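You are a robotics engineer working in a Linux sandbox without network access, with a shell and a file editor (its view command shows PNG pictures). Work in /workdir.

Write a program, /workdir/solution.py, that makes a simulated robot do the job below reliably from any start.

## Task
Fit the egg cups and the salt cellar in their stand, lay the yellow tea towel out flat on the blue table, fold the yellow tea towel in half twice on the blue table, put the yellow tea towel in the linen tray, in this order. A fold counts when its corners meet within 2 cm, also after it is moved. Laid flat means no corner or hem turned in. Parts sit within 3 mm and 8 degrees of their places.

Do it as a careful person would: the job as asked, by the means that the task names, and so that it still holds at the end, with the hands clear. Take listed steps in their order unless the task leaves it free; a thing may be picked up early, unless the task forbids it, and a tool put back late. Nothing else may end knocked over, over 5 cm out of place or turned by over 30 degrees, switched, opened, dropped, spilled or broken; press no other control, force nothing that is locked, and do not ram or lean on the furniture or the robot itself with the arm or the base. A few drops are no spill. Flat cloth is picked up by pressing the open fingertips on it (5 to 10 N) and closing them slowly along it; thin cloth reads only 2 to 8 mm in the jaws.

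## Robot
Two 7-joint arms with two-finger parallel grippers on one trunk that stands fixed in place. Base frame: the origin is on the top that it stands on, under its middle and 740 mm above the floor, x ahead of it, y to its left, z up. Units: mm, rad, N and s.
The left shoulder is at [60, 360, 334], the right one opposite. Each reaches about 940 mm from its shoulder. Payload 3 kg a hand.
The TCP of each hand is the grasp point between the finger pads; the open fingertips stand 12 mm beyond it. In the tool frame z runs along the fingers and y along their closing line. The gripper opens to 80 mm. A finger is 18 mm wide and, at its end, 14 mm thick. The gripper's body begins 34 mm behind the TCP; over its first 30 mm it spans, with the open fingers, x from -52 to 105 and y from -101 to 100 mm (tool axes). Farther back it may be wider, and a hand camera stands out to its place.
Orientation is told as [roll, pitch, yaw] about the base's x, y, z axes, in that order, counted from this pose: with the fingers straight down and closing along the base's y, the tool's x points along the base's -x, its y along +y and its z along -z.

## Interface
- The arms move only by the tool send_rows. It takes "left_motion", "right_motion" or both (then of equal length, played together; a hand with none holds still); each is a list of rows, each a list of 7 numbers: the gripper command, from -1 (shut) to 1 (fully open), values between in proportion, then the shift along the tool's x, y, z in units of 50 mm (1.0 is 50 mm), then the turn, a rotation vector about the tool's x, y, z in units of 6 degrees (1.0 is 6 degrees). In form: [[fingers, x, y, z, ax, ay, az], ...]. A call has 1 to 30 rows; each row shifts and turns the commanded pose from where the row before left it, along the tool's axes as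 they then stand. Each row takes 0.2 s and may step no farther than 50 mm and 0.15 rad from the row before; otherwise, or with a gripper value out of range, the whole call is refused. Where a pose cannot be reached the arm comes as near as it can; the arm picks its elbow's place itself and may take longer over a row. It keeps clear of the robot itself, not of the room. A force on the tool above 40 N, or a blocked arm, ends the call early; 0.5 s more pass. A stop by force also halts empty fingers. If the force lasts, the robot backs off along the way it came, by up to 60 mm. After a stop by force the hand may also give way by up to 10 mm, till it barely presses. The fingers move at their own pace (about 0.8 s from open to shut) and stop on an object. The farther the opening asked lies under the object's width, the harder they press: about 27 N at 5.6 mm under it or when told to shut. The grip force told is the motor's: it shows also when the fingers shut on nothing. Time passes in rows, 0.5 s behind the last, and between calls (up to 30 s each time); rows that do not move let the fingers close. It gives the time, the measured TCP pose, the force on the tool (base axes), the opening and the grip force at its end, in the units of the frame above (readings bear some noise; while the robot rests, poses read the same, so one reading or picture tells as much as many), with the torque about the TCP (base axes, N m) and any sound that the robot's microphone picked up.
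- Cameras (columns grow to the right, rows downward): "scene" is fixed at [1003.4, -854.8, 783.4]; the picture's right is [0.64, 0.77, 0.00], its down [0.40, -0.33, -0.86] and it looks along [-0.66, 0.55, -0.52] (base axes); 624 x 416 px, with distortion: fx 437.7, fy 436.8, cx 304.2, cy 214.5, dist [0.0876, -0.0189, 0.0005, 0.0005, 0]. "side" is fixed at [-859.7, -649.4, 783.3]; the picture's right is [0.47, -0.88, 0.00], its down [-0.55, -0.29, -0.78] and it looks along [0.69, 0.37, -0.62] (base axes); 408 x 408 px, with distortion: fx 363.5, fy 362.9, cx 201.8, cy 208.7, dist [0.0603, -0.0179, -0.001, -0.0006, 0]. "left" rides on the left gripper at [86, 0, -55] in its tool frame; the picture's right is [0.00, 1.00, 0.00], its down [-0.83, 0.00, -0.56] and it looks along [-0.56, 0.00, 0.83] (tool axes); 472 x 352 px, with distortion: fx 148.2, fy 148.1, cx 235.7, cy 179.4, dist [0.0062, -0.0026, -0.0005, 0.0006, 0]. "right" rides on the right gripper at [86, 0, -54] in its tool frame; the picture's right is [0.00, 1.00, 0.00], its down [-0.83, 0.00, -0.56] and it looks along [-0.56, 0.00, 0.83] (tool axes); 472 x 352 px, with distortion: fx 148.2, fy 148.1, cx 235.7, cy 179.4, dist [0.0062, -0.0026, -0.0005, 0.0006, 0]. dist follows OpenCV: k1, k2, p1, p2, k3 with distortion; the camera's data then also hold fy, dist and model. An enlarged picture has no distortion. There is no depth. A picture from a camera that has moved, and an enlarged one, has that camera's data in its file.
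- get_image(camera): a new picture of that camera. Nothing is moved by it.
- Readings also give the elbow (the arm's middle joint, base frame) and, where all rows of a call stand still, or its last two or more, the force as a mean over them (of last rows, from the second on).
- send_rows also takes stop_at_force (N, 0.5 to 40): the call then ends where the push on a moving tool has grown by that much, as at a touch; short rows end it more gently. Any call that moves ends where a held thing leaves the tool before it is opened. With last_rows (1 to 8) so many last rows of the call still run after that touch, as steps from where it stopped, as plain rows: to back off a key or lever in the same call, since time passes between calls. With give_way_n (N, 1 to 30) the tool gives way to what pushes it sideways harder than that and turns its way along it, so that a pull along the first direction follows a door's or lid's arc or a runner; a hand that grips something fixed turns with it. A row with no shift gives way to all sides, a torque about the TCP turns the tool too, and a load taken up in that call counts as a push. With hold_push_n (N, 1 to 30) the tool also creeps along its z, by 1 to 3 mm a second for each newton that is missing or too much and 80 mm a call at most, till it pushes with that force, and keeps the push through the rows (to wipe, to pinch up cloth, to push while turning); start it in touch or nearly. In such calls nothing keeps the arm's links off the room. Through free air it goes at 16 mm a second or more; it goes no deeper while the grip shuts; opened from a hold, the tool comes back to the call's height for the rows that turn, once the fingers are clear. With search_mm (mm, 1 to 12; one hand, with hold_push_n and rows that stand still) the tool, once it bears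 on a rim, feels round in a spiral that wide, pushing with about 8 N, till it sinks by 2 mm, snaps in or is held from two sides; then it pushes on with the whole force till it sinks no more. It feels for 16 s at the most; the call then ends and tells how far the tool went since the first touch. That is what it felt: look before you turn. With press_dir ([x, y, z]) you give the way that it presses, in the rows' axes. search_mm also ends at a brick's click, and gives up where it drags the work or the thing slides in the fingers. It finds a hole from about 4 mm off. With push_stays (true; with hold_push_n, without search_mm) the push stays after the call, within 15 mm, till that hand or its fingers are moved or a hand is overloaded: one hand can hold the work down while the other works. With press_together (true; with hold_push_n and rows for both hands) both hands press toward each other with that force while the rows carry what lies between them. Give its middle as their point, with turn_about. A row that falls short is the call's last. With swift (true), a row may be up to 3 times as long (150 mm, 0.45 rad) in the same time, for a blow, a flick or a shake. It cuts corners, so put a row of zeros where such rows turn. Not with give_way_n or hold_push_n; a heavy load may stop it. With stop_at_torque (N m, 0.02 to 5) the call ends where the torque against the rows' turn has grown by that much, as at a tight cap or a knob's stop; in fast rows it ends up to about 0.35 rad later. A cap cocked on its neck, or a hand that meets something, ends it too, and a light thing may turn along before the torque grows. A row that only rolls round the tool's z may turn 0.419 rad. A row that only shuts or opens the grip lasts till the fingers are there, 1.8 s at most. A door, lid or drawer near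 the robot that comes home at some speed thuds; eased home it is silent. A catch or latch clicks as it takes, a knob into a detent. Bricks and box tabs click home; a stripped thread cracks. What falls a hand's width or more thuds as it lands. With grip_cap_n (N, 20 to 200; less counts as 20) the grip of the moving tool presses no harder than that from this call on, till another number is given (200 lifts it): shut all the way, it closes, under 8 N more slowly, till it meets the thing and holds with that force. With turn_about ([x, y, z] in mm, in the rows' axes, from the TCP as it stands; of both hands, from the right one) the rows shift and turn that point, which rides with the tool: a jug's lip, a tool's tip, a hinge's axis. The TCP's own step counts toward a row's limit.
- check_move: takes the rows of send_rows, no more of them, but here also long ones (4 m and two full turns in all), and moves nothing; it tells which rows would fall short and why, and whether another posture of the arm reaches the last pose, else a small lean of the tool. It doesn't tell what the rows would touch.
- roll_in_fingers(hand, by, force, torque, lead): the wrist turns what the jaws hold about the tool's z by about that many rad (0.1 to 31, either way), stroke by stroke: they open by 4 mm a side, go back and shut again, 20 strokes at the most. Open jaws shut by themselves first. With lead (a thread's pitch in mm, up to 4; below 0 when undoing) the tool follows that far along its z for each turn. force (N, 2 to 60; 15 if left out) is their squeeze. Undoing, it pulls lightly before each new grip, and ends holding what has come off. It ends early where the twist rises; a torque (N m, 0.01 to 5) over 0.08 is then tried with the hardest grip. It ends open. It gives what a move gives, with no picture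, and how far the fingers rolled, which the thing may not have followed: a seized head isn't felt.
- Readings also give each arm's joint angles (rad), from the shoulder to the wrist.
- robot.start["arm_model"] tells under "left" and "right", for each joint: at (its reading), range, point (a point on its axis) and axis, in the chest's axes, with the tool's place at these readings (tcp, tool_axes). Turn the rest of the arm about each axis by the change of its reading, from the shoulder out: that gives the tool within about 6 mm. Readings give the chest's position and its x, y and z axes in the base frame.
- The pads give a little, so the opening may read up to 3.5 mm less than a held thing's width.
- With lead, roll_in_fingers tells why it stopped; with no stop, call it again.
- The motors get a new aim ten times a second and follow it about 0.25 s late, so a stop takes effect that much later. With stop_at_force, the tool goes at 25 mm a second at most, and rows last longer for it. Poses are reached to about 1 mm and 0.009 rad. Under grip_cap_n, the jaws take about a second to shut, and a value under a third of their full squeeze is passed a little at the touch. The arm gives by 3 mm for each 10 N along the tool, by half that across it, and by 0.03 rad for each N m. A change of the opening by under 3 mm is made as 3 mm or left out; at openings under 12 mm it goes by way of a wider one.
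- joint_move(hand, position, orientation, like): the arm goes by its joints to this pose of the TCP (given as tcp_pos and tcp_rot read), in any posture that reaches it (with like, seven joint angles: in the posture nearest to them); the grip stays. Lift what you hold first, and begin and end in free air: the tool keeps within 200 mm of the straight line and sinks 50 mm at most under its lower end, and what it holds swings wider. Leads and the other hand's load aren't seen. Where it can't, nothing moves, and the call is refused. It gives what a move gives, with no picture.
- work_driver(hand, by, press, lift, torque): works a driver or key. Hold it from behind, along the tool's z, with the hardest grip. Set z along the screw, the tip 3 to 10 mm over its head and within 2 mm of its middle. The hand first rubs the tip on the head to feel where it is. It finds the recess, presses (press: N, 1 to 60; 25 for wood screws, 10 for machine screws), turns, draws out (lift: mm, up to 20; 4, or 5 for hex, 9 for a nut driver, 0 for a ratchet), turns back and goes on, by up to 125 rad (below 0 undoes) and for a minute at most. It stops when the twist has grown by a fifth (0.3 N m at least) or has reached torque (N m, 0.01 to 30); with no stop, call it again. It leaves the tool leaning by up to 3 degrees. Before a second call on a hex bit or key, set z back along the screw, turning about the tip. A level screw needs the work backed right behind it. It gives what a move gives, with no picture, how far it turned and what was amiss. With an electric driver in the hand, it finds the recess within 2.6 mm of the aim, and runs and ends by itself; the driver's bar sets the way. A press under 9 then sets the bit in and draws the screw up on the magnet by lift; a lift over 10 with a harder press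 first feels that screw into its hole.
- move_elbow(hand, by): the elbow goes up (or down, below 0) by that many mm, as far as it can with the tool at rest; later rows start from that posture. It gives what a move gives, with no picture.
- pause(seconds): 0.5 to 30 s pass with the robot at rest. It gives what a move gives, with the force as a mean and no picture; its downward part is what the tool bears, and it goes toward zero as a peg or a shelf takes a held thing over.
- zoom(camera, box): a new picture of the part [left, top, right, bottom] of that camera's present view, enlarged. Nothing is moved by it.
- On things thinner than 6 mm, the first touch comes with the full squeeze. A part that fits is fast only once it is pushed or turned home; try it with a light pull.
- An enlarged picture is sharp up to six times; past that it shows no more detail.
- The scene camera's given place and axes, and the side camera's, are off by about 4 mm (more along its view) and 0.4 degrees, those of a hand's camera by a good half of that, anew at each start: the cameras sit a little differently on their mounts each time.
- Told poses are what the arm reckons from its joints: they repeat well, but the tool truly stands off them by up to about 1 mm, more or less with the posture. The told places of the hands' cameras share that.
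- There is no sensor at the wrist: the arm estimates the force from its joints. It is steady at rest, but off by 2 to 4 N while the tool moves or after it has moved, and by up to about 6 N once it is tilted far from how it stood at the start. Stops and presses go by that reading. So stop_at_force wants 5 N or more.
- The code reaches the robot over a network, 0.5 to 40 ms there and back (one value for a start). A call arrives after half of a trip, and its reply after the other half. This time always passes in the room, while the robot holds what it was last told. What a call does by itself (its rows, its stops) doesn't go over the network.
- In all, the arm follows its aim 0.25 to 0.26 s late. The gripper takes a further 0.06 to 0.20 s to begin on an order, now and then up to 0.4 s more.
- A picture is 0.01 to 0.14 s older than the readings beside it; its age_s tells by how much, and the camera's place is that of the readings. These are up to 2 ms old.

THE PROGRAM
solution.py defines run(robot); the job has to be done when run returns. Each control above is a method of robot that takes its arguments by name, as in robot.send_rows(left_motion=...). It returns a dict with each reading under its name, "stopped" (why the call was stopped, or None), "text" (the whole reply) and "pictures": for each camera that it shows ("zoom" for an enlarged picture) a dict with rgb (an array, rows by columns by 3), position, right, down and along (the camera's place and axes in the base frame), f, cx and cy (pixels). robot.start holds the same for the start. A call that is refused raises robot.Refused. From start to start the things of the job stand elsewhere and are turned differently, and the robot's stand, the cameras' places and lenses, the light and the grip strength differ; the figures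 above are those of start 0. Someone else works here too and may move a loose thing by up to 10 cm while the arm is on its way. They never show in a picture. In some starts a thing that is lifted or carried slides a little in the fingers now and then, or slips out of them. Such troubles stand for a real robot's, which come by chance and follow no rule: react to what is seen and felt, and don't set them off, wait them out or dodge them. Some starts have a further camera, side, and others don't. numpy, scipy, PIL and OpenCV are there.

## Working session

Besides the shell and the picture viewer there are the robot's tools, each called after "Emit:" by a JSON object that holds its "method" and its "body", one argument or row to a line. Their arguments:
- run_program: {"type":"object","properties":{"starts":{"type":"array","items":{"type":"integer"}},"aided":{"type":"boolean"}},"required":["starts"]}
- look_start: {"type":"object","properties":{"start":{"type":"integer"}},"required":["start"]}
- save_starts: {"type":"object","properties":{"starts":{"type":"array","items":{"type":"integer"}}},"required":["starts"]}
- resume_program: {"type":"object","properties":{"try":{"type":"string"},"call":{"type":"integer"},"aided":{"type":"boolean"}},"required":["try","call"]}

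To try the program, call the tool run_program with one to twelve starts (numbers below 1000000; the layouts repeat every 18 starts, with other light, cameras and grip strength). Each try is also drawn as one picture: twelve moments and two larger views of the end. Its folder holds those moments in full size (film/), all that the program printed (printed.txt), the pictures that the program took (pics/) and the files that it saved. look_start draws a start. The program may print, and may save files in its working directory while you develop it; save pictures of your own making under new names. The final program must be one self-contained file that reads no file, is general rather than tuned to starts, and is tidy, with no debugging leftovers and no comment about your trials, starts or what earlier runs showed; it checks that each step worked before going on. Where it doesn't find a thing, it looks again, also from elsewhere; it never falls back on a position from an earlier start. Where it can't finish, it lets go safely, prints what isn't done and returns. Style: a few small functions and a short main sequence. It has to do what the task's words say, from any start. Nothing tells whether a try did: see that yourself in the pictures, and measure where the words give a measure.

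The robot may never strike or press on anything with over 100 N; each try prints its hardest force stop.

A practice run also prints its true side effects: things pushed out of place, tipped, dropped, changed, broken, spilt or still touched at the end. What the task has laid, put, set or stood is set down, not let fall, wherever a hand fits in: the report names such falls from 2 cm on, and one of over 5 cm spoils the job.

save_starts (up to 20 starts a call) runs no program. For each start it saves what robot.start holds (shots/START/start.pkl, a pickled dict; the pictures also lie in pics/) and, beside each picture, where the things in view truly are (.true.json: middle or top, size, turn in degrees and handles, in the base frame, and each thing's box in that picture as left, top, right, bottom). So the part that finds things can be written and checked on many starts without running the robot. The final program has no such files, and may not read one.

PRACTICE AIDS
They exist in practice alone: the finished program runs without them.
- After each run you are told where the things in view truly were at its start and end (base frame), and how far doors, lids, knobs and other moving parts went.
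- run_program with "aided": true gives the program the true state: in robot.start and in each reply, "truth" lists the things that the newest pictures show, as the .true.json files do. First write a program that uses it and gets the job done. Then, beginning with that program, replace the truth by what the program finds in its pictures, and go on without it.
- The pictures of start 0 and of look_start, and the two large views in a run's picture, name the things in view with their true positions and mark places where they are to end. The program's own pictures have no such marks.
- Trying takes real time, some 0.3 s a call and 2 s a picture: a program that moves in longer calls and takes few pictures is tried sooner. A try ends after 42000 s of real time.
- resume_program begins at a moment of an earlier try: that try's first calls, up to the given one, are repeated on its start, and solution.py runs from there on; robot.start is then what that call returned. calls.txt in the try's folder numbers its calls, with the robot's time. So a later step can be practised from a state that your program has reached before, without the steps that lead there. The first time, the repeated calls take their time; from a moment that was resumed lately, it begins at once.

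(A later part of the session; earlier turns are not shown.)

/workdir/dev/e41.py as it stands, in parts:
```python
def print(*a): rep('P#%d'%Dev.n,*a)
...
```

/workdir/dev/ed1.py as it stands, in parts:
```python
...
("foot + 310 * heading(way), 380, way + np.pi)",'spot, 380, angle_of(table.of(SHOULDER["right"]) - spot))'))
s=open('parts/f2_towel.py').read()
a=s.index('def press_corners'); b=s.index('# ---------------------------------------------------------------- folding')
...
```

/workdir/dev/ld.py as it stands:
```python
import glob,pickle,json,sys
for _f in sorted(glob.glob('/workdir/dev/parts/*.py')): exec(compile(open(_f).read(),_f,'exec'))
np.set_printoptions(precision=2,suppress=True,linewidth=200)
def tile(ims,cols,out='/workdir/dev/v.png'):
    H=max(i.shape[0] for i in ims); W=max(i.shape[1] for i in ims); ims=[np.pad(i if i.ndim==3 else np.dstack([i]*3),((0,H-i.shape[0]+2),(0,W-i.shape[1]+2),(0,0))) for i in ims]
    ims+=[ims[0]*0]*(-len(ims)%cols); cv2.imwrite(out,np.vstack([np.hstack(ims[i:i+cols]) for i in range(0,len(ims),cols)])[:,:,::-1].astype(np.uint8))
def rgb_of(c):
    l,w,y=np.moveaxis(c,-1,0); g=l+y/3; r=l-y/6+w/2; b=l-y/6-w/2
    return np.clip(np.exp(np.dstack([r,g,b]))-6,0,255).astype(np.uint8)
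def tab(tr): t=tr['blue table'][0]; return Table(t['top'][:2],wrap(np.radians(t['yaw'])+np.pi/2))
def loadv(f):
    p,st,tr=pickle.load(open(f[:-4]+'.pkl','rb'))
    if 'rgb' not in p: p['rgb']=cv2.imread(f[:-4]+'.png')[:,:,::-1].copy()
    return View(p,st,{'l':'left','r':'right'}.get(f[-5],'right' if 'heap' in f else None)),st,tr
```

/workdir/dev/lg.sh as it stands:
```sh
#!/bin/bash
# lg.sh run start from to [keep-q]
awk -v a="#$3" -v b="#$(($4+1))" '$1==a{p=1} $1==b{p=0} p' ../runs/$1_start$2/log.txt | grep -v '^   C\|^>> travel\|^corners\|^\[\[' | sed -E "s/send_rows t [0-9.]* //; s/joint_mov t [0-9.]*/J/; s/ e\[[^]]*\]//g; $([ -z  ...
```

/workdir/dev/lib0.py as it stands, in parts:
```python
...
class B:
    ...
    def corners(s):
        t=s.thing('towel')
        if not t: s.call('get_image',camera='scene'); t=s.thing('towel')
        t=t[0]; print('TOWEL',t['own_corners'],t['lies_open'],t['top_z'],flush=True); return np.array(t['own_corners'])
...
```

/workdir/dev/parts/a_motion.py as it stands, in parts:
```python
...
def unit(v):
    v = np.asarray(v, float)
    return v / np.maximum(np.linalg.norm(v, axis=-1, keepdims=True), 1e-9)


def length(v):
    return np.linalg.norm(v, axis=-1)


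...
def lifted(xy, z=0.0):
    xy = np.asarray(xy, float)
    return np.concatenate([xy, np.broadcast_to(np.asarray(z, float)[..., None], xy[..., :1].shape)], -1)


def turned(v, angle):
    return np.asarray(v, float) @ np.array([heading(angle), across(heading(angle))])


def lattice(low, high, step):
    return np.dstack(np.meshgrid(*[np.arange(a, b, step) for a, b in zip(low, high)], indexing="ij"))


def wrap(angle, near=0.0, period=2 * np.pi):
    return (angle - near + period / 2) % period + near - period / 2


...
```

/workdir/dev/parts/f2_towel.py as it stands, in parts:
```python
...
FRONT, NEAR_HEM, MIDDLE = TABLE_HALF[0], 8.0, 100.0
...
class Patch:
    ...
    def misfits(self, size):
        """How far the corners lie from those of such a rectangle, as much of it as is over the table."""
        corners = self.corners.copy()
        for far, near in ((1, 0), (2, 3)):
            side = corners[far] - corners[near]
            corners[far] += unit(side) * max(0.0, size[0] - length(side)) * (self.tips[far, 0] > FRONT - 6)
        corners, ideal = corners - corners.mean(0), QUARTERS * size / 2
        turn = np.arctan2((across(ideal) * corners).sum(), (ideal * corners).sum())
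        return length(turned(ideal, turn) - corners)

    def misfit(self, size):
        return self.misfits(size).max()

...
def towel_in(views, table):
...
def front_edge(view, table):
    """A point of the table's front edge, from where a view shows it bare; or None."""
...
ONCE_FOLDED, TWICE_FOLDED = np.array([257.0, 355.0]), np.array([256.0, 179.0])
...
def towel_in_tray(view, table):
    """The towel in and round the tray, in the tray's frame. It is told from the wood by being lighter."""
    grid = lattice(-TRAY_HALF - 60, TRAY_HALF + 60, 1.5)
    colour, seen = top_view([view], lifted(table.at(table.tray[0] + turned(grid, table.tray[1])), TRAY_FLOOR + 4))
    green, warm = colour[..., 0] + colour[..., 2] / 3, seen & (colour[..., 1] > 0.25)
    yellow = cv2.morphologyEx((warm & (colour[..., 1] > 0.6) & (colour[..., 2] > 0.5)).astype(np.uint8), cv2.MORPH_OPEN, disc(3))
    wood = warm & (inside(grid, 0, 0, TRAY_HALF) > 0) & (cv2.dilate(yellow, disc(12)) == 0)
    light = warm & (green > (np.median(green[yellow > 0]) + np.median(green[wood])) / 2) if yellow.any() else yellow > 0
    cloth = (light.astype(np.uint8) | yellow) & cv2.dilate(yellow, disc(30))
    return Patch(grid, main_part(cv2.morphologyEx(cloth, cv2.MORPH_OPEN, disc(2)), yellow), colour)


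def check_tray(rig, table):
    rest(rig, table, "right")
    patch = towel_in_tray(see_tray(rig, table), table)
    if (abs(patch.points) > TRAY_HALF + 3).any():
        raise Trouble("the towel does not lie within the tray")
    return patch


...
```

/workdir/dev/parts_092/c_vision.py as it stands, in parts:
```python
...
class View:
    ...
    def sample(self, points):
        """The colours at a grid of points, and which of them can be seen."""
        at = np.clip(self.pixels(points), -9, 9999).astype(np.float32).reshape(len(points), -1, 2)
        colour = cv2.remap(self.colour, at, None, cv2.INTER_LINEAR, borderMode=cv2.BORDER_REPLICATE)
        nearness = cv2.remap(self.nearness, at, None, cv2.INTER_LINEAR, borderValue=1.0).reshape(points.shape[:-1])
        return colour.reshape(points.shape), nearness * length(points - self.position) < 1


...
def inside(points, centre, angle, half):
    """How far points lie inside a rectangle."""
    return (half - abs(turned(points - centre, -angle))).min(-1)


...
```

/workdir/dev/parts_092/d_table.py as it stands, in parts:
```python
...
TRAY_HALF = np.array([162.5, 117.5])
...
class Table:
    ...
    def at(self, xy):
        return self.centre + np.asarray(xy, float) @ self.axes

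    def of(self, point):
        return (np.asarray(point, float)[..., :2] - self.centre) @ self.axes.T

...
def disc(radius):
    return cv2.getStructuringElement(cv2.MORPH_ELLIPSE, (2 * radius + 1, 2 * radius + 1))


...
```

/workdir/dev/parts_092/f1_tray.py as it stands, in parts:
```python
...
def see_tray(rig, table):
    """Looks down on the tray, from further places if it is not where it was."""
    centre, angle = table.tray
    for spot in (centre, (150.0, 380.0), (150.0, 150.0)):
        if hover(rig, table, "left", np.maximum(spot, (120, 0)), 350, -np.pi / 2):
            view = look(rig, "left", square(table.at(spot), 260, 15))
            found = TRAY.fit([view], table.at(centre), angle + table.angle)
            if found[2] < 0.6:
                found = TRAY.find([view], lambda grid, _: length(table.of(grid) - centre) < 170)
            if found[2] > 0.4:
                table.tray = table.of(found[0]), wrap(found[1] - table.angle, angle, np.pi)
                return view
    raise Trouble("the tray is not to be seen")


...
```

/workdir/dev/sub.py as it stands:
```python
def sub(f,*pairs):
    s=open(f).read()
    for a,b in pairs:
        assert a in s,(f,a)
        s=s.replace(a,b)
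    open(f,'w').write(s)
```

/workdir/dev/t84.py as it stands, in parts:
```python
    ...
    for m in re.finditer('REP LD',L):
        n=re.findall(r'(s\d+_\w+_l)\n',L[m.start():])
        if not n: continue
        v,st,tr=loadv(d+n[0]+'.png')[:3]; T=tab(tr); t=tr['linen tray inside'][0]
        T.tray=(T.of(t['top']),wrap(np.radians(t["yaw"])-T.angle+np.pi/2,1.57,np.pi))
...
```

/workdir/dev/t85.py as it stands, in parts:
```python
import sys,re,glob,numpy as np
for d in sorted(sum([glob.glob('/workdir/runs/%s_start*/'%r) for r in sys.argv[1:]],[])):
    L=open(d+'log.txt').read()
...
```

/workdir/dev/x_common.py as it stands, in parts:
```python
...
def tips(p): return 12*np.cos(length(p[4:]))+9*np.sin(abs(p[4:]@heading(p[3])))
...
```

```bash
cd /workdir/dev; for s in 247 250 243 236; do echo == $s; awk '/REP grips/{n++} n==2' ../runs/093_start$s/log.txt | sed -E 's/ e\[[^]]*\]//g; s/ q\[[^]]*\]//g; s/send_rows t [0-9.]* //' | sed -n '7,17p' | cut -c1-170; done; python3 - <<'E'
from ld import *
ims=[cv2.imread(f)[:,:,::-1] for f in ['/workdir/runs/093_start247/s64_loaded_s.png','/workdir/runs/093_start247/s65_see_tray_l.png']]
tile(ims,2)
E
```

```text
== 247
#437 l [188.6 210.8 59.9 -89.9 -0.1 -11.4] F[-1,-3,-2] w4.4/24.4 r [189.1 12.9 61.1 -8.1 -11.3 13.7] F[0,4,2] w4.8/25.0 
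   C [[306,-45,1],[310,-30,9],[314,-32,5],[308,-42,2]]
#438 l [-62.3 209.1 35.3 -90.9 -7.0 9.4] F[0,-9,-1] w4.4/25.3 r [-64.0 16.1 36.3 -1.3 -15.5 -0.4] F[2,10,5] w5.2/25.0 
   C [[52,-50,6],[58,-35,17],[62,-37,10],[54,-47,7]]
#439 l [-63.0 206.6 36.5 -90.8 -6.8 8.9] F[-1,0,-2] w30.3/0.2 r [-64.2 18.4 37.9 -1.8 -15.1 0.3] F[-2,2,2] w56.2/0.0 
   C [[53,-50,6],[58,-37,11],[63,-37,9],[56,-48,7]]
#440 l [-62.4 212.1 70.2 -90.8 -7.6 9.4] F[0,-1,-2] w30.3/0.1 r [-64.6 14.0 71.3 -1.0 -15.7 -0.8] F[-1,2,0] w56.2/0.0 
   C [[54,-50,6],[60,-36,11],[64,-37,9],[57,-48,7]]
#441 l [7.7 212.1 150.4 -90.8 -7.4 9.8] F[-1,0,-1] w30.3/0.2 r [5.8 13.1 151.4 -1.0 -15.8 -0.8] F[3,2,-1] w56.2/0.1 
   C [[54,-50,6],[60,-36,11],[64,-37,9],[57,-48,7]]
#442 s64_loaded_s
== 250
#464 l [189.2 213.1 60.3 -90.3 0.1 -11.4] F[0,-6,-2] w3.7/41.8 r [190.2 -6.5 60.7 -8.4 -10.9 14.0] F[2,6,-2] w4.4/42.0 
   C [[316,-23,6],[311,-33,1],[317,-34,2],[322,-27,3]]
#465 l [-57.3 212.0 35.4 -90.4 -6.4 8.0] F[1,-7,1] w4.1/41.9 r [-56.0 -4.4 34.3 -0.8 -18.4 -5.0] F[2,10,0] w5.2/41.8 
   C [[78,-26,11],[69,-38,6],[78,-37,7],[81,-31,9]]
#466 l [-58.3 212.4 33.6 -90.0 -6.9 8.6] F[2,-7,2] w4.1/41.9 r [-58.7 -8.2 33.6 0.4 -18.7 -5.9] F[1,10,0] w4.1/42.1 
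   C [[75,-29,11],[66,-40,6],[75,-40,7],[79,-33,8]]
#467 l [-57.6 210.2 35.0 -90.1 -6.8 8.2] F[2,2,1] w30.0/0.0 r [-56.6 -5.8 35.0 -0.2 -18.3 -5.1] F[0,0,-1] w56.2/0.0 
   C [[76,-28,11],[66,-40,6],[75,-39,7],[79,-33,8]]
#468 l [-59.3 215.5 67.9 -89.6 -7.2 9.1] F[2,2,0] w30.0/0.1 r [-61.2 -11.2 68.2 1.0 -18.9 -7.0] F[1,0,-1] w56.2/0.0 
   C [[75,-28,11],[66,-40,6],[75,-39,7],[79,-33,8]]
#469 l [11.5 215.5 148.4 -89.5 -7.4 9.1] F[0,2,0] w30.0/0.1 r [10.2 -10.2 148.5 0.9 -19.0 -7.0] F[0,0,-1] w56.2/0.1 
== 243
#457 move_elbo t 802.8 r [431.0 17.9 190.0 -43.1 -11.6 14.5] F[3,1,-1] w4.5/44.4 
#458 l [190.9 217.6 58.2 -90.2 0.2 -11.2] F[-5,-4,0] w4.9/10.9 r [191.7 19.2 61.0 -8.4 -11.4 13.8] F[2,1,-3] w4.5/44.0 
   C [[336,-24,1],[334,-26,9],[337,-25,7],[337,-22,5]]
#459 l [-57.4 219.4 32.6 -90.3 0.1 -11.4] F[-5,-5,1] w4.9/11.4 r [-56.7 20.7 36.5 -1.0 -11.4 13.3] F[3,2,-1] w4.5/44.2 
   C [[93,-26,6],[92,-28,18],[94,-28,13],[94,-25,11]]
#460 l [-57.8 217.7 34.2 -90.8 -0.3 -11.6] F[-6,-5,0] w4.9/10.9 r [-58.6 18.1 34.6 -0.3 -11.6 12.6] F[6,3,0] w4.5/44.1 
   C [[91,-27,6],[90,-30,18],[92,-28,14],[92,-26,11]]
#461 l [-57.9 217.1 33.2 -90.8 -0.3 -11.6] F[-1,0,1] w29.9/0.0 r [-57.6 20.0 35.3 -1.0 -11.6 13.0] F[-1,-2,-1] w55.5/0.0 
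   C [[91,-27,6],[91,-30,15],[92,-28,13],[92,-25,11]]
#462 l [-57.3 218.5 71.0 -90.8 -0.3 -11.6] F[-3,-1,0] w29.9/0.1 r [-59.4 15.5 68.6 0.3 -11.7 12.1] F[0,-3,-2] w55.5/0.0 
   C [[91,-27,6],[90,-29,15],[92,-28,13],[92,-26,11]]
== 236
#360 l [188.8 221.0 60.4 -89.6 0.2 -11.2] F[0,-5,-2] w3.9/40.1 r [189.1 6.1 60.9 -8.1 -11.7 13.5] F[4,3,0] w4.3/40.2 
   C [[321,-26,5],[313,-29,1],[320,-32,2],[322,-26,3]]
#361 l [-58.8 217.9 34.8 -89.9 -7.3 9.6] F[0,-10,0] w3.9/39.9 r [-59.1 8.2 37.1 -0.7 -17.1 -2.3] F[3,8,1] w4.4/40.2 
   C [[76,-29,22],[65,-36,6],[75,-37,7],[74,-33,14]]
#362 l [-58.9 215.9 35.9 -90.0 -7.2 9.3] F[-1,-3,-1] w29.8/0.0 r [-59.5 9.3 38.2 -1.1 -17.1 -2.0] F[2,0,-2] w56.3/0.1 
   C [[77,-32,10],[65,-37,6],[75,-37,7],[76,-33,9]]
#363 l [-58.9 220.8 70.0 -90.0 -7.7 9.5] F[-2,-4,-1] w29.8/0.1 r [-59.4 5.9 71.6 -0.3 -17.2 -2.9] F[1,0,-2] w56.3/0.0 
   C [[77,-31,10],[65,-36,6],[75,-37,7],[76,-33,9]]
#364 l [12.0 220.6 150.1 -90.0 -7.7 9.5] F[-1,-1,-1] w29.8/0.0 r [10.1 5.9 151.3 -0.2 -17.2 -2.9] F[3,-1,0] w56.3/0.1 
   C [[77,-31,10],[65,-36,6],[75,-37,7],[76,-33,9]]
#365 s56_loaded_s
```

View /workdir/dev/v.png

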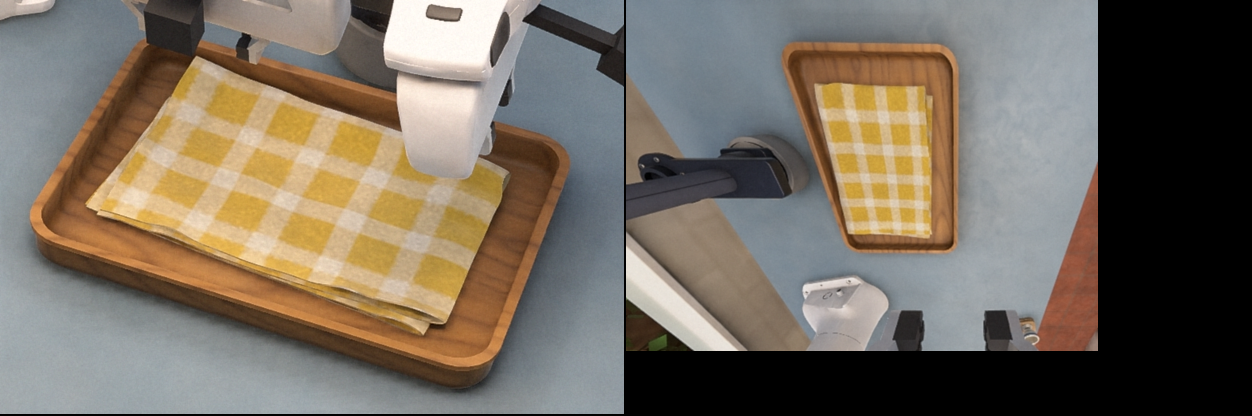

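```bash
cd /workdir/dev; cat > t90.py <<'E'
from ld import *
import re,glob
ims=[]
for d in sorted(sum([glob.glob('/workdir/runs/%s_start*/'%r) for r in sys.argv[1:]],[])):
    try: L=open(d+'log.txt').read()
    except: continue
    for m in re.finditer('REP LD',L):
        n=re.findall(r'(s\d+_\w+_l)\n',L[m.start():])
        if not n: continue
        v,st,tr=loadv(d+n[0]+'.png')[:3]; T=tab(tr); t=tr['linen tray inside'][0]
        T.tray=(T.of(t['top']),wrap(np.radians(t["yaw"])-T.angle+np.pi/2,1.57,np.pi))
        p=towel_in_tray(v,T)
        g=lattice((-165,-120),(165,120),1.5); c=v.sample(lifted(T.at(T.tray[0]+turned(g,T.tray[1])),9.))[0]
        im=rgb_of(c).copy()
        for x in p.edge: 
            k=np.round((x-(-165,-120))/1.5).astype(int)
            if (k>=0).all() and k[0]<im.shape[0] and k[1]<im.shape[1]: im[k[0],k[1]]=(255,0,0)
        gr=(c[...,2]-c[...,1])/2  # log g/r
        gr=gr-np.median(gr[60:160,50:110])
        cv2.putText(im,d[-4:-1],(5,18),0,.5,(0,0,255),1)
        ims.append(np.hstack([im,np.dstack([np.clip(200+gr*400,0,255)]*3)]))
tile(ims,5)
E
python3 t90.py 088 093; grep -n -B12 -A3 'second fold is not' ../runs/093_start253/log.txt | cut -c1-160
```

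```text
1029->> twice_folded
1030->> survey
1031-#625 send_rows t 1213.1 l [190.1 314.9 299.9 -90.1 -0.3 -0.1] F[-1,-1,1] w19.9/0.0 q[0.07,0.14,0.05,1.98,-0.01,1.03,-2.22] e[185,347,636] 
1032-   C [[398,208,-3],[403,206,-3],[393,210,4],[397,204,-4]]
1033->> travel
1034-#626 joint_mov t 1216.5 r [639.2 -670.8 399.1 -14.4 0.8 -2.4] F[-1,0,-1] w43.7/0.2 q[-0.79,-0.45,-0.22,2.35,-0.14,1.21,0.09] e[2,-326,654] 
1035-#627 joint_mov t 1219.9 r [189.3 -114.5 300.0 89.4 0.1 -0.0] F[-1,0,-1] w43.7/0.0 q[0.76,-0.28,0.13,2.46,0.04,0.96,0.07] e[47,-358,660] 
1036-#628 send_rows t 1220.6 l [190.1 314.8 299.8 -90.1 -0.2 0.2] F[-1,-2,1] w19.9/0.1 q[0.07,0.14,0.05,1.98,-0.01,1.03,-2.22] e[184,347,636] r [190.7 -115.6 29
1037-   C [[398,208,-3],[403,206,-3],[393,210,4],[397,204,-4]]
1038-#629 s99_twice_folded_l
1039-#630 s100_twice_folded_r
1040-REP sv#630 A0.21 [167,223,168,213] m31
1041:REP P#630 Beginning again with the towel, because the second fold is not true
1042->> drop_towel
1043-#631 send_rows t 1222.0 l [190.4 315.0 299.8 -90.2 -0.2 0.2] F[-1,-2,1] w39.8/0.0 q[0.07,0.14,0.05,1.98,-0.01,1.03,-2.22] e[184,347,636] 
1044-   C [[398,208,-3],[403,206,-3],[393,210,4],[398,204,-4]]
```

View /workdir/dev/v.png

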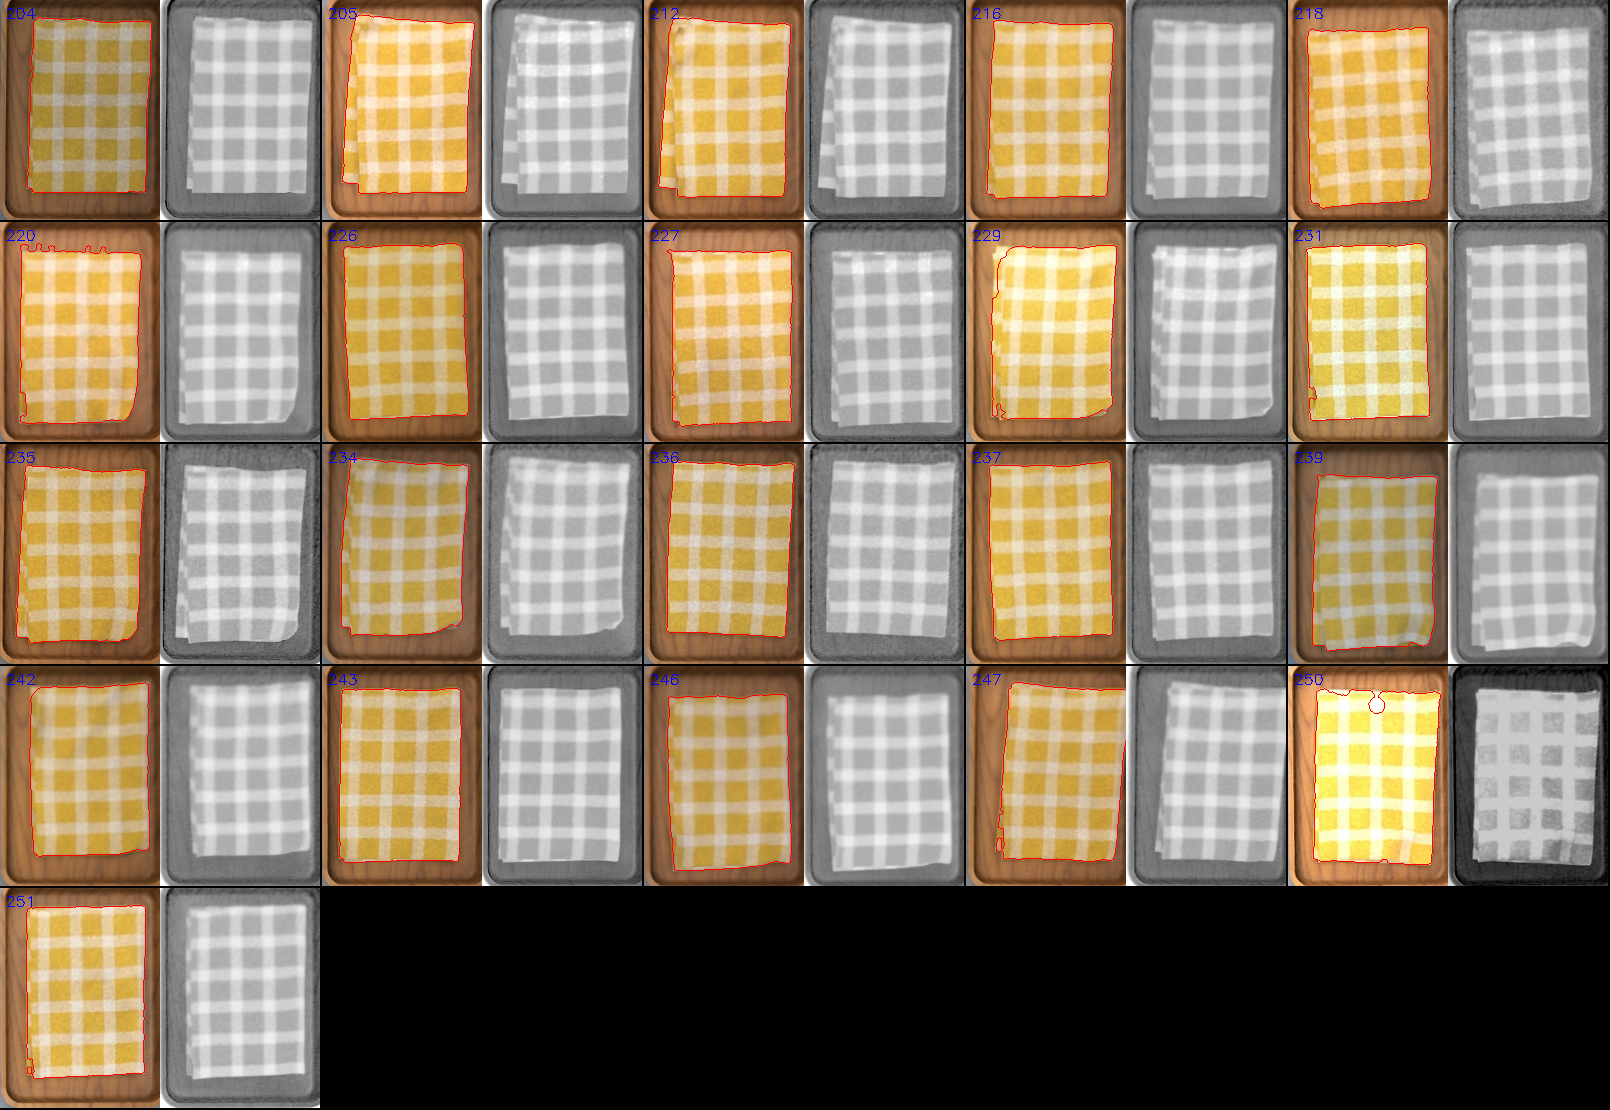

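```bash
cd /workdir/dev; cp -r parts parts_093; python3 - <<'E'
from sub import sub
sub('parts/f2_towel.py',
('''It is told from the wood by being lighter."""''','''It is told from the wood by being less red."""'''),
('''    green, warm = colour[..., 0] + colour[..., 2] / 3, seen & (colour[..., 1] > 0.25)
''','''    red, warm, depth = colour[..., 1] - colour[..., 2], seen & (colour[..., 1] > 0.25), inside(grid, 0, 0, TRAY_HALF)
'''),
('''    wood = warm & (inside(grid, 0, 0, TRAY_HALF) > 0) & (cv2.dilate(yellow, disc(12)) == 0)
    light = warm & (green > (np.median(green[yellow > 0]) + np.median(green[wood])) / 2) if yellow.any() else yellow > 0
    cloth = (light.astype(np.uint8) | yellow) & cv2.dilate(yellow, disc(30))
''','''    wood = warm & (depth > 0) & (cv2.dilate(yellow, disc(12)) == 0)
    limit = 0.6 * np.median(red[yellow > 0]) + 0.4 * np.median(red[wood]) if yellow.any() else -np.inf
    cloth = ((red < limit) & (warm | seen & (depth > 8)) | yellow) & cv2.dilate(yellow, disc(30))
'''),
('TRAY_HALF + 3).any()','TRAY_HALF + 12).any()'))
sub('parts/f1_tray.py',('wrap(found[1] - table.angle, angle, np.pi)','wrap(found[1] - table.angle, 0.7, np.pi)'))
E
python3 t84.py 088 093; python3 - <<'E'
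from ld import *
d='/workdir/runs/093_start253/'
vs=[loadv(d+f+'.png') for f in ('s99_twice_folded_l','s100_twice_folded_r')]
tr=vs[0][2]; T=tab(tr); t=tr['linen tray inside'][0]; T.tray=(T.of(t['top']),0.); T.stand=(np.array([0,-900.]),0.)
p=towel_in([v[0] for v in vs],T); print(p.tips,p.corners,p.sides,p.misfit(TWICE_FOLDED))
print([front_edge(v[0],T) for v in vs])
g=lattice((60,-60),(420,300),0.8)
tile([rgb_of(v[0].sample(lifted(T.at(g),3.))[0]) for v in vs],2)
E
grep -n 'sv#\|front' ../runs/093_start253/rep.txt | tail -8
```

```text
088 204 G10 xy 7 dl 7 dw 4 box 263 181 area 1.035 m2 [1 2 5 3] [177 255 177 260]
088 205 G32 xy25 dl25 dw 7 box 268 190 area 1.078 m6 [ 2  5 13  4] [181 256 187 263]
088 212 G29 xy25 dl24 dw 6 box 270 191 area 1.090 m7 [ 2  5 11  4] [181 259 187 264]
088 216 G12 xy10 dl 9 dw 3 box 268 187 area 1.070 m4 [0 3 5 1] [180 258 181 264]
088 218 G12 xy11 dl11 dw 2 box 267 186 area 1.066 m3 [1 6 4 2] [180 258 183 261]
088 220 G10 xy 7 dl 6 dw 4 box 261 183 area 1.016 m2 [ 1 17  2  0] [178 254 174 257]
088 226 G 9 xy 8 dl 5 dw 8 box 260 183 area 1.041 m1 [3 0 1 1] [178 255 179 258]
088 227 G19 xy12 dl12 dw 7 box 264 183 area 1.045 m2 [1 2 6 2] [179 255 179 260]
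088 229 G22 xy22 dl12 dw22 box 261 194 area 1.039 m2 [ 2 12  5 21] [178 256 180 256]
088 231 G 9 xy 8 dl 3 dw 8 box 262 184 area 1.050 m1 [2 0 2 3] [179 258 177 259]
088 235 G13 xy12 dl12 dw 4 box 266 191 area 1.049 m3 [ 3 12  6  2] [179 254 182 260]
093 234 G18 xy17 dl17 dw 9 box 268 193 area 1.060 m5 [ 2 16 12  6] [181 255 182 262]
093 236 G13 xy13 dl 6 dw11 box 262 189 area 1.053 m1 [3 2 1 3] [182 255 180 255]
093 237 G11 xy 9 dl 8 dw 7 box 265 187 area 1.065 m2 [3 2 3 1] [183 256 180 259]
093 239 G18 xy14 dl14 dw 3 box 265 190 area 1.052 m4 [2 8 7 3] [180 254 182 259]
093 242 G11 xy10 dl 6 dw 8 box 258 188 area 1.020 m2 [ 2  6  5 14] [178 253 178 252]
093 243 G 8 xy 4 dl 4 dw 1 box 262 184 area 1.051 m2 [1 2 4 3] [180 255 181 259]
093 246 G12 xy12 dl 3 dw12 box 263 188 area 1.056 m2 [2 5 1 3] [181 255 181 260]
093 247 G16 xy16 dl14 dw 9 box 268 187 area 1.061 m3 [2 6 9 3] [181 258 179 261]
093 250 G15 xy15 dl12 dw12 box 261 186 area 1.031 m4 [1 3 1 2] [181 250 176 255]
093 251 G11 xy10 dl 6 dw 8 box 260 182 area 1.024 m2 [1 2 4 4] [179 254 176 256]
[[168. 174.]
 [372. 228.]
 [358.  22.]
 [178.   6.]] [[168.69 183.98]
 [369.79 228.02]
 [371.45  25.64]
 [168.09  13.3 ]] [170.68 205.86 202.39 203.74] 42.79396921035832
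[array([369.66, 328.  ]), array([ 372.88, -122.  ])]
28:sv#370 A0.34
34:sv#411 A0.38
55:sv#565 A0.50 [358,255,363,234] m4
59:sv#600 A0.25 [171,263,168,259] m6
62:sv#630 A0.21 [167,223,168,213] m31
66:sv#663 A0.21
81:sv#768 A0.50 [360,249,365,232] m6
```

View /workdir/dev/v.png

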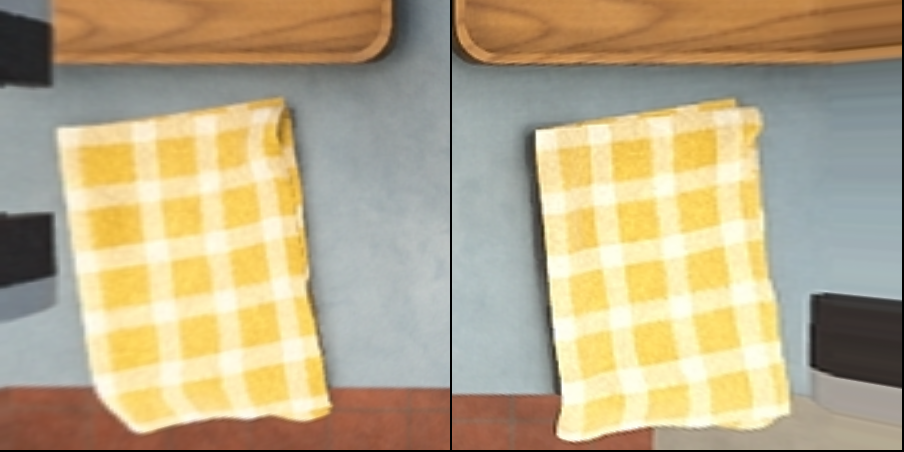

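```bash
cd /workdir/dev; python3 - <<'E'
from sub import sub
sub('parts/f2_towel.py',
('''    cloth = ((red < limit) & (warm | seen & (depth > 8)) | yellow) & cv2.dilate(yellow, disc(30))
''','''    cloth = (red < limit) & (warm | seen & (depth > 8)) | yellow
'''),
('''            side = corners[far] - corners[near]
            corners[far] += unit(side) * max(0.0, size[0] - length(side)) * (self.tips[far, 0] > FRONT - 6)
''','''            side, over = corners[far] - corners[near], max(self.tips[far, 0], corners[far, 0]) > FRONT - 7
            corners[far] += unit(side) * max(0.0, size[0] - length(side)) * over
'''))
E
python3 t84.py 088 093; grep -n 'cannot be picked' ../runs/093_start{234,251}/log.txt; ./lg.sh 093 234 130 222 "" 150 | grep -v '^>>' | head -120
```

```text
088 204 G10 xy 7 dl 7 dw 4 box 263 181 area 1.035 m2 [1 2 5 3] [177 255 177 260]
088 205 G32 xy25 dl25 dw 7 box 269 190 area 1.079 m6 [ 2  5 12  5] [181 256 187 264]
088 212 G29 xy25 dl24 dw 6 box 270 191 area 1.091 m7 [ 3  6 11  4] [181 259 187 265]
088 216 G12 xy10 dl 9 dw 3 box 268 187 area 1.070 m4 [0 3 5 1] [180 258 181 264]
088 218 G12 xy11 dl11 dw 2 box 267 186 area 1.066 m3 [1 6 4 2] [180 258 183 261]
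088 220 G10 xy 7 dl 6 dw 4 box 261 183 area 1.016 m2 [ 1 17  2  0] [178 254 174 257]
088 226 G 9 xy 8 dl 5 dw 8 box 260 183 area 1.041 m1 [3 0 1 1] [178 255 179 258]
088 227 G19 xy12 dl12 dw 7 box 264 183 area 1.045 m2 [1 2 6 2] [179 255 179 260]
088 229 G22 xy22 dl12 dw22 box 262 192 area 1.055 m2 [ 2 12  4  4] [182 257 180 257]
088 231 G 9 xy 8 dl 3 dw 8 box 262 184 area 1.050 m1 [2 0 2 3] [179 258 177 259]
088 235 G13 xy12 dl12 dw 4 box 266 191 area 1.049 m3 [ 3 12  6  2] [179 254 182 260]
093 234 G18 xy17 dl17 dw 9 box 268 193 area 1.060 m5 [ 2 16 12  6] [181 255 182 262]
093 236 G13 xy13 dl 6 dw11 box 262 189 area 1.053 m1 [3 2 1 3] [182 255 180 255]
093 237 G11 xy 9 dl 8 dw 7 box 265 187 area 1.065 m2 [3 2 3 1] [183 256 180 259]
093 239 G18 xy14 dl14 dw 3 box 265 190 area 1.052 m4 [2 8 7 3] [180 254 182 259]
093 242 G11 xy10 dl 6 dw 8 box 259 187 area 1.023 m2 [2 6 5 1] [178 253 178 253]
093 243 G 8 xy 4 dl 4 dw 1 box 262 184 area 1.051 m2 [1 2 4 3] [180 255 181 259]
093 246 G12 xy12 dl 3 dw12 box 263 188 area 1.056 m2 [2 5 1 3] [181 255 181 260]
093 247 G16 xy16 dl14 dw 9 box 268 187 area 1.061 m3 [2 6 9 3] [181 258 179 261]
093 250 G15 xy15 dl12 dw12 box 261 186 area 1.031 m4 [1 3 1 2] [181 250 176 255]
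093 251 G11 xy10 dl 6 dw 8 box 260 182 area 1.024 m2 [1 2 4 4] [179 254 176 256]
../runs/093_start234/log.txt:367:REP P#222 Beginning again with the towel, because a corner of the towel cannot be picked up
../runs/093_start251/log.txt:341:REP P#203 Beginning again with the towel, because a corner of the towel cannot be picked up
../runs/093_start251/log.txt:455:REP P#275 Beginning again with the towel, because a corner of the towel cannot be picked up
#130 l [190 314 301 -89 -0.0 0.1] F[-1,-2,1] w19.8/0.0 
#131 J r [189 -114 300 -269 -0.0 0.1] F[0,-1,1] w80.0/0.0 
#132 l [190 314 300 -89 0.0 0.0] F[0,-2,1] w19.8/0.0 r [190 -115 300 90 0.0 0.2] F[0,0,1] w80.0/0.1 
#133 s29__l
#134 s30__r
#135 J l [130 380 400 -89 0.0 0.0] F[0,-3,0] w19.8/0.1 
#136 J r [20 -829 329 240 0.1 0.1] F[-1,0,0] w80.0/0.1 
#137 s31_fetch_towel_r
#138 r [40 -811 170 -121 -0.2 -0.1] F[0,1,1] w80.0/0.0 
#139 r [40 -811 100 -121 -0.2 -0.1] F[1,0,2] w56.0/0.1 
#140 r [40 -811 17 -121 -0.3 0.0] F[-1,1,2] w56.0/0.0 
#141 r [40 -811 16 -121 -0.2 -0.1] F[-1,0,2] w56.0/0.1 
#142 r [40 -811 15 -121 -0.3 0.0] F[0,1,0] w56.0/0.0 
#143 r [40 -811 15 -121 -0.2 -0.1] F[-1,1,1] w56.0/0.0 
#144 r [40 -811 15 -121 -0.2 -0.1] F[-1,1,2] w56.0/0.1 
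#145 r [40 -811 16 -121 -0.1 -0.1] F[0,1,9] w7.7/30 
#146 r [40 -811 20 -120 -0.1 0.1] F[0,-2,5] w4.6/8.6 
#147 r [40 -811 20 -120 -0.1 0.1] F[-1,0,2] w8.6/0.3 
#148 r [40 -811 20 -120 -0.2 -0.0] F[-1,-1,2] w3.2/36 
#149 r [40 -811 55 -120 -0.1 0.1] F[-1,-1,0] w3.2/36 
REP pfet r3.2/36
#150 r [40 -810 200 -121 -0.1 0.1] F[0,-1,1] w3.2/35 
#151 r [9.1 -873 741 -120 -13 -25] F[1,1,-1] w3.2/35 
#152 move_elbo t 232 r [8.9 -872 740 -120 -13 -25] F[1,0,-2] w3.2/36 
#153 r [518 -214 739 46 20 16] F[-2,0,1] w3.0/35 
#154 r [421 -70 699 68 4.3 7.8] F[0,0,1] w3.0/35 
#155 move_elbo t 241 r [421 -70 699 68 4.4 7.9] F[1,0,1] w3.0/35 
#156 r [27 40 129 68 -0.2 -0.0] F[0,-2,1] w3.0/35 
#157 r [26 41 44 68 -0.1 -0.1] F[0,-2,0] w3.0/36 
#158 r [26 41 44 68 -0.1 -0.1] F[-1,-2,0] w80.0/0.0 
#159 r [-18 41 59 68 -0.0 -0.1] F[0,-1,1] w80.0/0.0 
#160 r [-17 40 129 68 -0.1 -0.1] F[0,0,1] w80.0/0.2 
#161 l [189 315 300 -89 0.0 0.0] F[0,-1,2] w19.8/0.0 r [191 -114 299 89 -0.2 0.0] F[0,1,0] w80.0/0.1 
#162 move_elbo t 255 r [191 -114 299 89 -0.2 0.0] F[1,0,1] w80.0/0.0 
#163 J r [190 -114 299 90 0.0 -0.1] F[-1,0,1] w80.0/0.1 
#164 s32__l
#165 s33__r
REP sv#165 A0.37
#166 r [229 -260 329 89 -5.0 -26] F[2,0,0] w80.0/0.0 
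tip [366,98]
REP e74 a165
#167 l [344 89 129 -74 -0.2 0.1] F[0,-2,0] w49.9/0.1 
#168 l [344 90 100 -75 -0.1 -0.1] F[1,-3,1] w49.9/0.0 
#169 l [344 90 41 -75 -1.2 -0.3] F[0,-2,0] w49.9/0.0 
#170 l [343 89 15 -75 -1.2 -0.3] F[1,-2,2] w49.9/0.1 
#171 l [343 89 15 -75 -1.2 -0.3] F[1,-1,3] w49.9/0.1 
#172 l [344 89 14 -75 -1.0 -0.3] F[1,0,6] w49.8/0.0 
#173 l [344 90 14 -75 -1.0 -0.4] F[2,-1,5] w0.0/24 
#174 l [343 89 15 -75 -1.1 -0.4] F[3,-1,0] w0.0/24 
#175 l [343 90 55 -75 -1.4 -0.5] F[1,-4,0] w0.0/24 
REP ptip lX
#176 l [343 90 54 -75 -1.4 -0.5] F[1,-4,0] w40.0/0.0 
#177 l [343 89 129 -75 -0.1 -0.1] F[0,-2,2] w40.0/0.1 
#178 l [189 215 299 -89 0.0 0.0] F[0,-2,0] w40.0/0.1 
#179 s34_hold_corners_l
tip [366,70]
REP e60 a171
#180 l [339 62 129 -74 -0.1 -0.0] F[2,-2,2] w49.9/0.1 
#181 l [339 61 100 -74 0.1 -0.1] F[3,-1,2] w49.9/0.1 
#182 l [339 61 40 -74 -1.1 -0.4] F[2,-1,2] w49.9/0.1 
#183 l [340 62 16 -74 -1.1 -0.4] F[1,-3,2] w49.9/0.1 
#184 l [340 62 15 -74 -1.1 -0.4] F[2,-3,2] w49.9/0.1 
#185 l [340 62 14 -74 -1.0 -0.4] F[2,-3,3] w49.9/0.1 
#186 l [340 62 14 -74 -0.9 -0.4] F[2,-3,5] w50.1/0.6 
#187 l [340 61 14 -74 -1.1 -0.5] F[2,-3,5] w1.1/0.5 
#188 l [339 61 15 -74 -1.3 -0.6] F[0,-3,0] w1.0/0.0 
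#189 l [339 61 54 -74 -1.3 -0.6] F[1,-2,-1] w1.0/0.2 
REP ptip lX
#190 l [339 61 54 -74 -1.3 -0.6] F[1,-2,-1] w39.8/0.1 
#191 l [339 61 130 -75 -0.2 0.1] F[2,0,0] w39.8/0.1 
#192 l [190 214 300 -89 0.1 0.0] F[0,-1,0] w39.8/0.0 
#193 s35_hold_corners_l
tip [366,-8]
REP e46 a117
#194 l [345 18 130 -107 -0.3 0.1] F[2,-1,2] w49.9/0.0 
#195 l [345 18 100 -107 -0.2 0.2] F[1,-1,2] w49.9/0.0 
#196 move_elbo t 309 l [344 18 100 -107 -0.2 0.2] F[1,0,2] w49.9/0.1 
#197 l [346 18 41 -108 -1.3 0.2] F[-1,-1,-1] w49.9/0.0 
#198 l [344 18 16 -108 -1.3 0.2] F[-1,-1,4] w49.9/0.1 
#199 l [344 18 15 -108 -1.2 0.2] F[-1,-1,5] w49.8/0.1 
#200 l [345 18 15 -108 -1.1 0.2] F[-2,0,8] w49.8/0.1 
#201 l [345 18 15 -108 -1.0 0.1] F[-2,1,9] w49.8/0.2 
#202 l [345 18 15 -108 -1.0 0.3] F[0,0,10] w1.8/3.4 
#203 l [345 18 15 -108 -1.1 0.4] F[0,-1,5] w1.3/0.8 
#204 l [344 18 15 -108 -1.1 0.4] F[0,-1,4] w5.9/0.0 
#205 l [344 18 16 -108 -1.1 0.4] F[0,-1,4] w0.0/21 
#206 l [344 18 54 -108 -1.1 0.4] F[-1,-2,2] w0.0/21 
REP ptip lX
#207 l [345 18 54 -108 -1.1 0.4] F[-1,-2,2] w40.0/0.0 
#208 l [345 17 128 -108 -0.3 0.1] F[1,-1,1] w40.0/0.1 
#209 l [189 215 299 -89 0.3 -0.1] F[0,-3,0] w40.0/0.1 
#210 s36_hold_corners_l
tip [366,74]
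REP e78 a175
#211 l [328 64 130 -75 -0.1 -0.1] F[1,-1,1] w49.9/0.0 
#212 l [328 63 100 -75 -0.1 -0.1] F[0,-1,1] w49.9/0.0 
#213 move_elbo t 338 l [328 63 100 -75 -0.1 -0.2] F[0,-1,1] w49.9/0.0 
#214 l [329 63 40 -75 -1.3 -0.5] F[1,-3,0] w49.9/0.1 
#215 l [329 63 15 -75 -1.3 -0.5] F[1,0,1] w49.9/0.0 
#216 l [329 63 15 -75 -1.2 -0.4] F[2,0,2] w49.9/0.0 
#217 l [329 63 14 -75 -1.0 -0.4] F[1,1,5] w49.9/0.1 
#218 l [329 63 14 -75 -1.4 -0.4] F[2,0,4] w0.6/0.3 
#219 l [328 63 16 -75 -1.6 -0.4] F[2,0,1] w0.6/0.1 
#220 l [329 63 55 -75 -1.6 -0.4] F[-1,-2,2] w0.6/0.0 
REP ptip lX
#221 l [329 63 55 -75 -1.6 -0.4] F[-1,-2,2] w39.7/0.2 
#222 l [328 63 129 -75 0.0 -0.1] F[1,-2,1] w39.7/0.1 
REP P#222 Beginning again with the towel, because a corner of the towel cannot be picked up
```

```bash
cd /workdir/dev; ./lg.sh 093 251 140 330 "" 150 | grep -E 'REP|^tip|s[0-9]+_' | tr '\n' ' '; python3 - <<'E'
from ld import *
import re
ims=[]
for s,ns in ((234,(164,179,193,210,240)),(251,range(140,330))):
    d='/workdir/runs/093_start%d/'%s
    for n,f in re.findall(r'#(\d+) (s\d+_\w*_l)\n',open(d+'log.txt').read()):
        if int(n) in ns and 'tray' not in f:
            v,st,tr=loadv(d+f+'.png'); T=tab(tr); g=lattice((-80,-200),(440,400),2.0)
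            im=rgb_of(v.sample(lifted(T.at(g),3.))[0]).copy(); cv2.putText(im,'%d #%s'%(s,n),(5,18),0,.6,(0,0,255),2); ims.append(im)
tile(ims[:15],5)
E
```

```text
#146 s30__l #147 s31__r REP sv#147 A0.25 tip [366,168] REP e38 a106 REP ptip lX #162 s32_hold_corners_l tip [366,170] REP e25 a111 REP ptip lX #178 s33_hold_corners_l tip [366,172] REP e17 a102 REP ptip lX #192 s34_hold_corners_l tip [366,172] REP e19 a105 REP ptip lX REP P#203 Beginning again with the towel, because a corner of the towel cannot be picked up #210 s35_see_tray_l #212 s36_see_tray_l REP tray #212 [188,513,-1] #217 s37__l #218 s38__r REP sv#218 A0.26 tip [366,172] REP e23 a108 REP ptip lX #235 s39_hold_corners_l tip [366,172] REP e19 a105 REP ptip lX #249 s40_hold_corners_l tip [366,172] REP e18 a105 REP ptip lX #263 s41_hold_corners_l tip [366,172] REP e21 a109 REP ptip lX REP P#275 Beginning again with the towel, because a corner of the towel cannot be picked up #282 s42_see_tray_l #284 s43_see_tray_l REP tray #284 [188,513,0] #289 s44__l #290 s45__r REP sv#290 A0.26 tip [-36,24] REP e3 a72 REP ptip l2.6/22 #307 s46_hold_corners_r tip [228,46] REP e8 a73 REP ptip r2.7/21 REP span 557 #324 s47_upper_flap_s #325 s48_upper_flap_s 
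```

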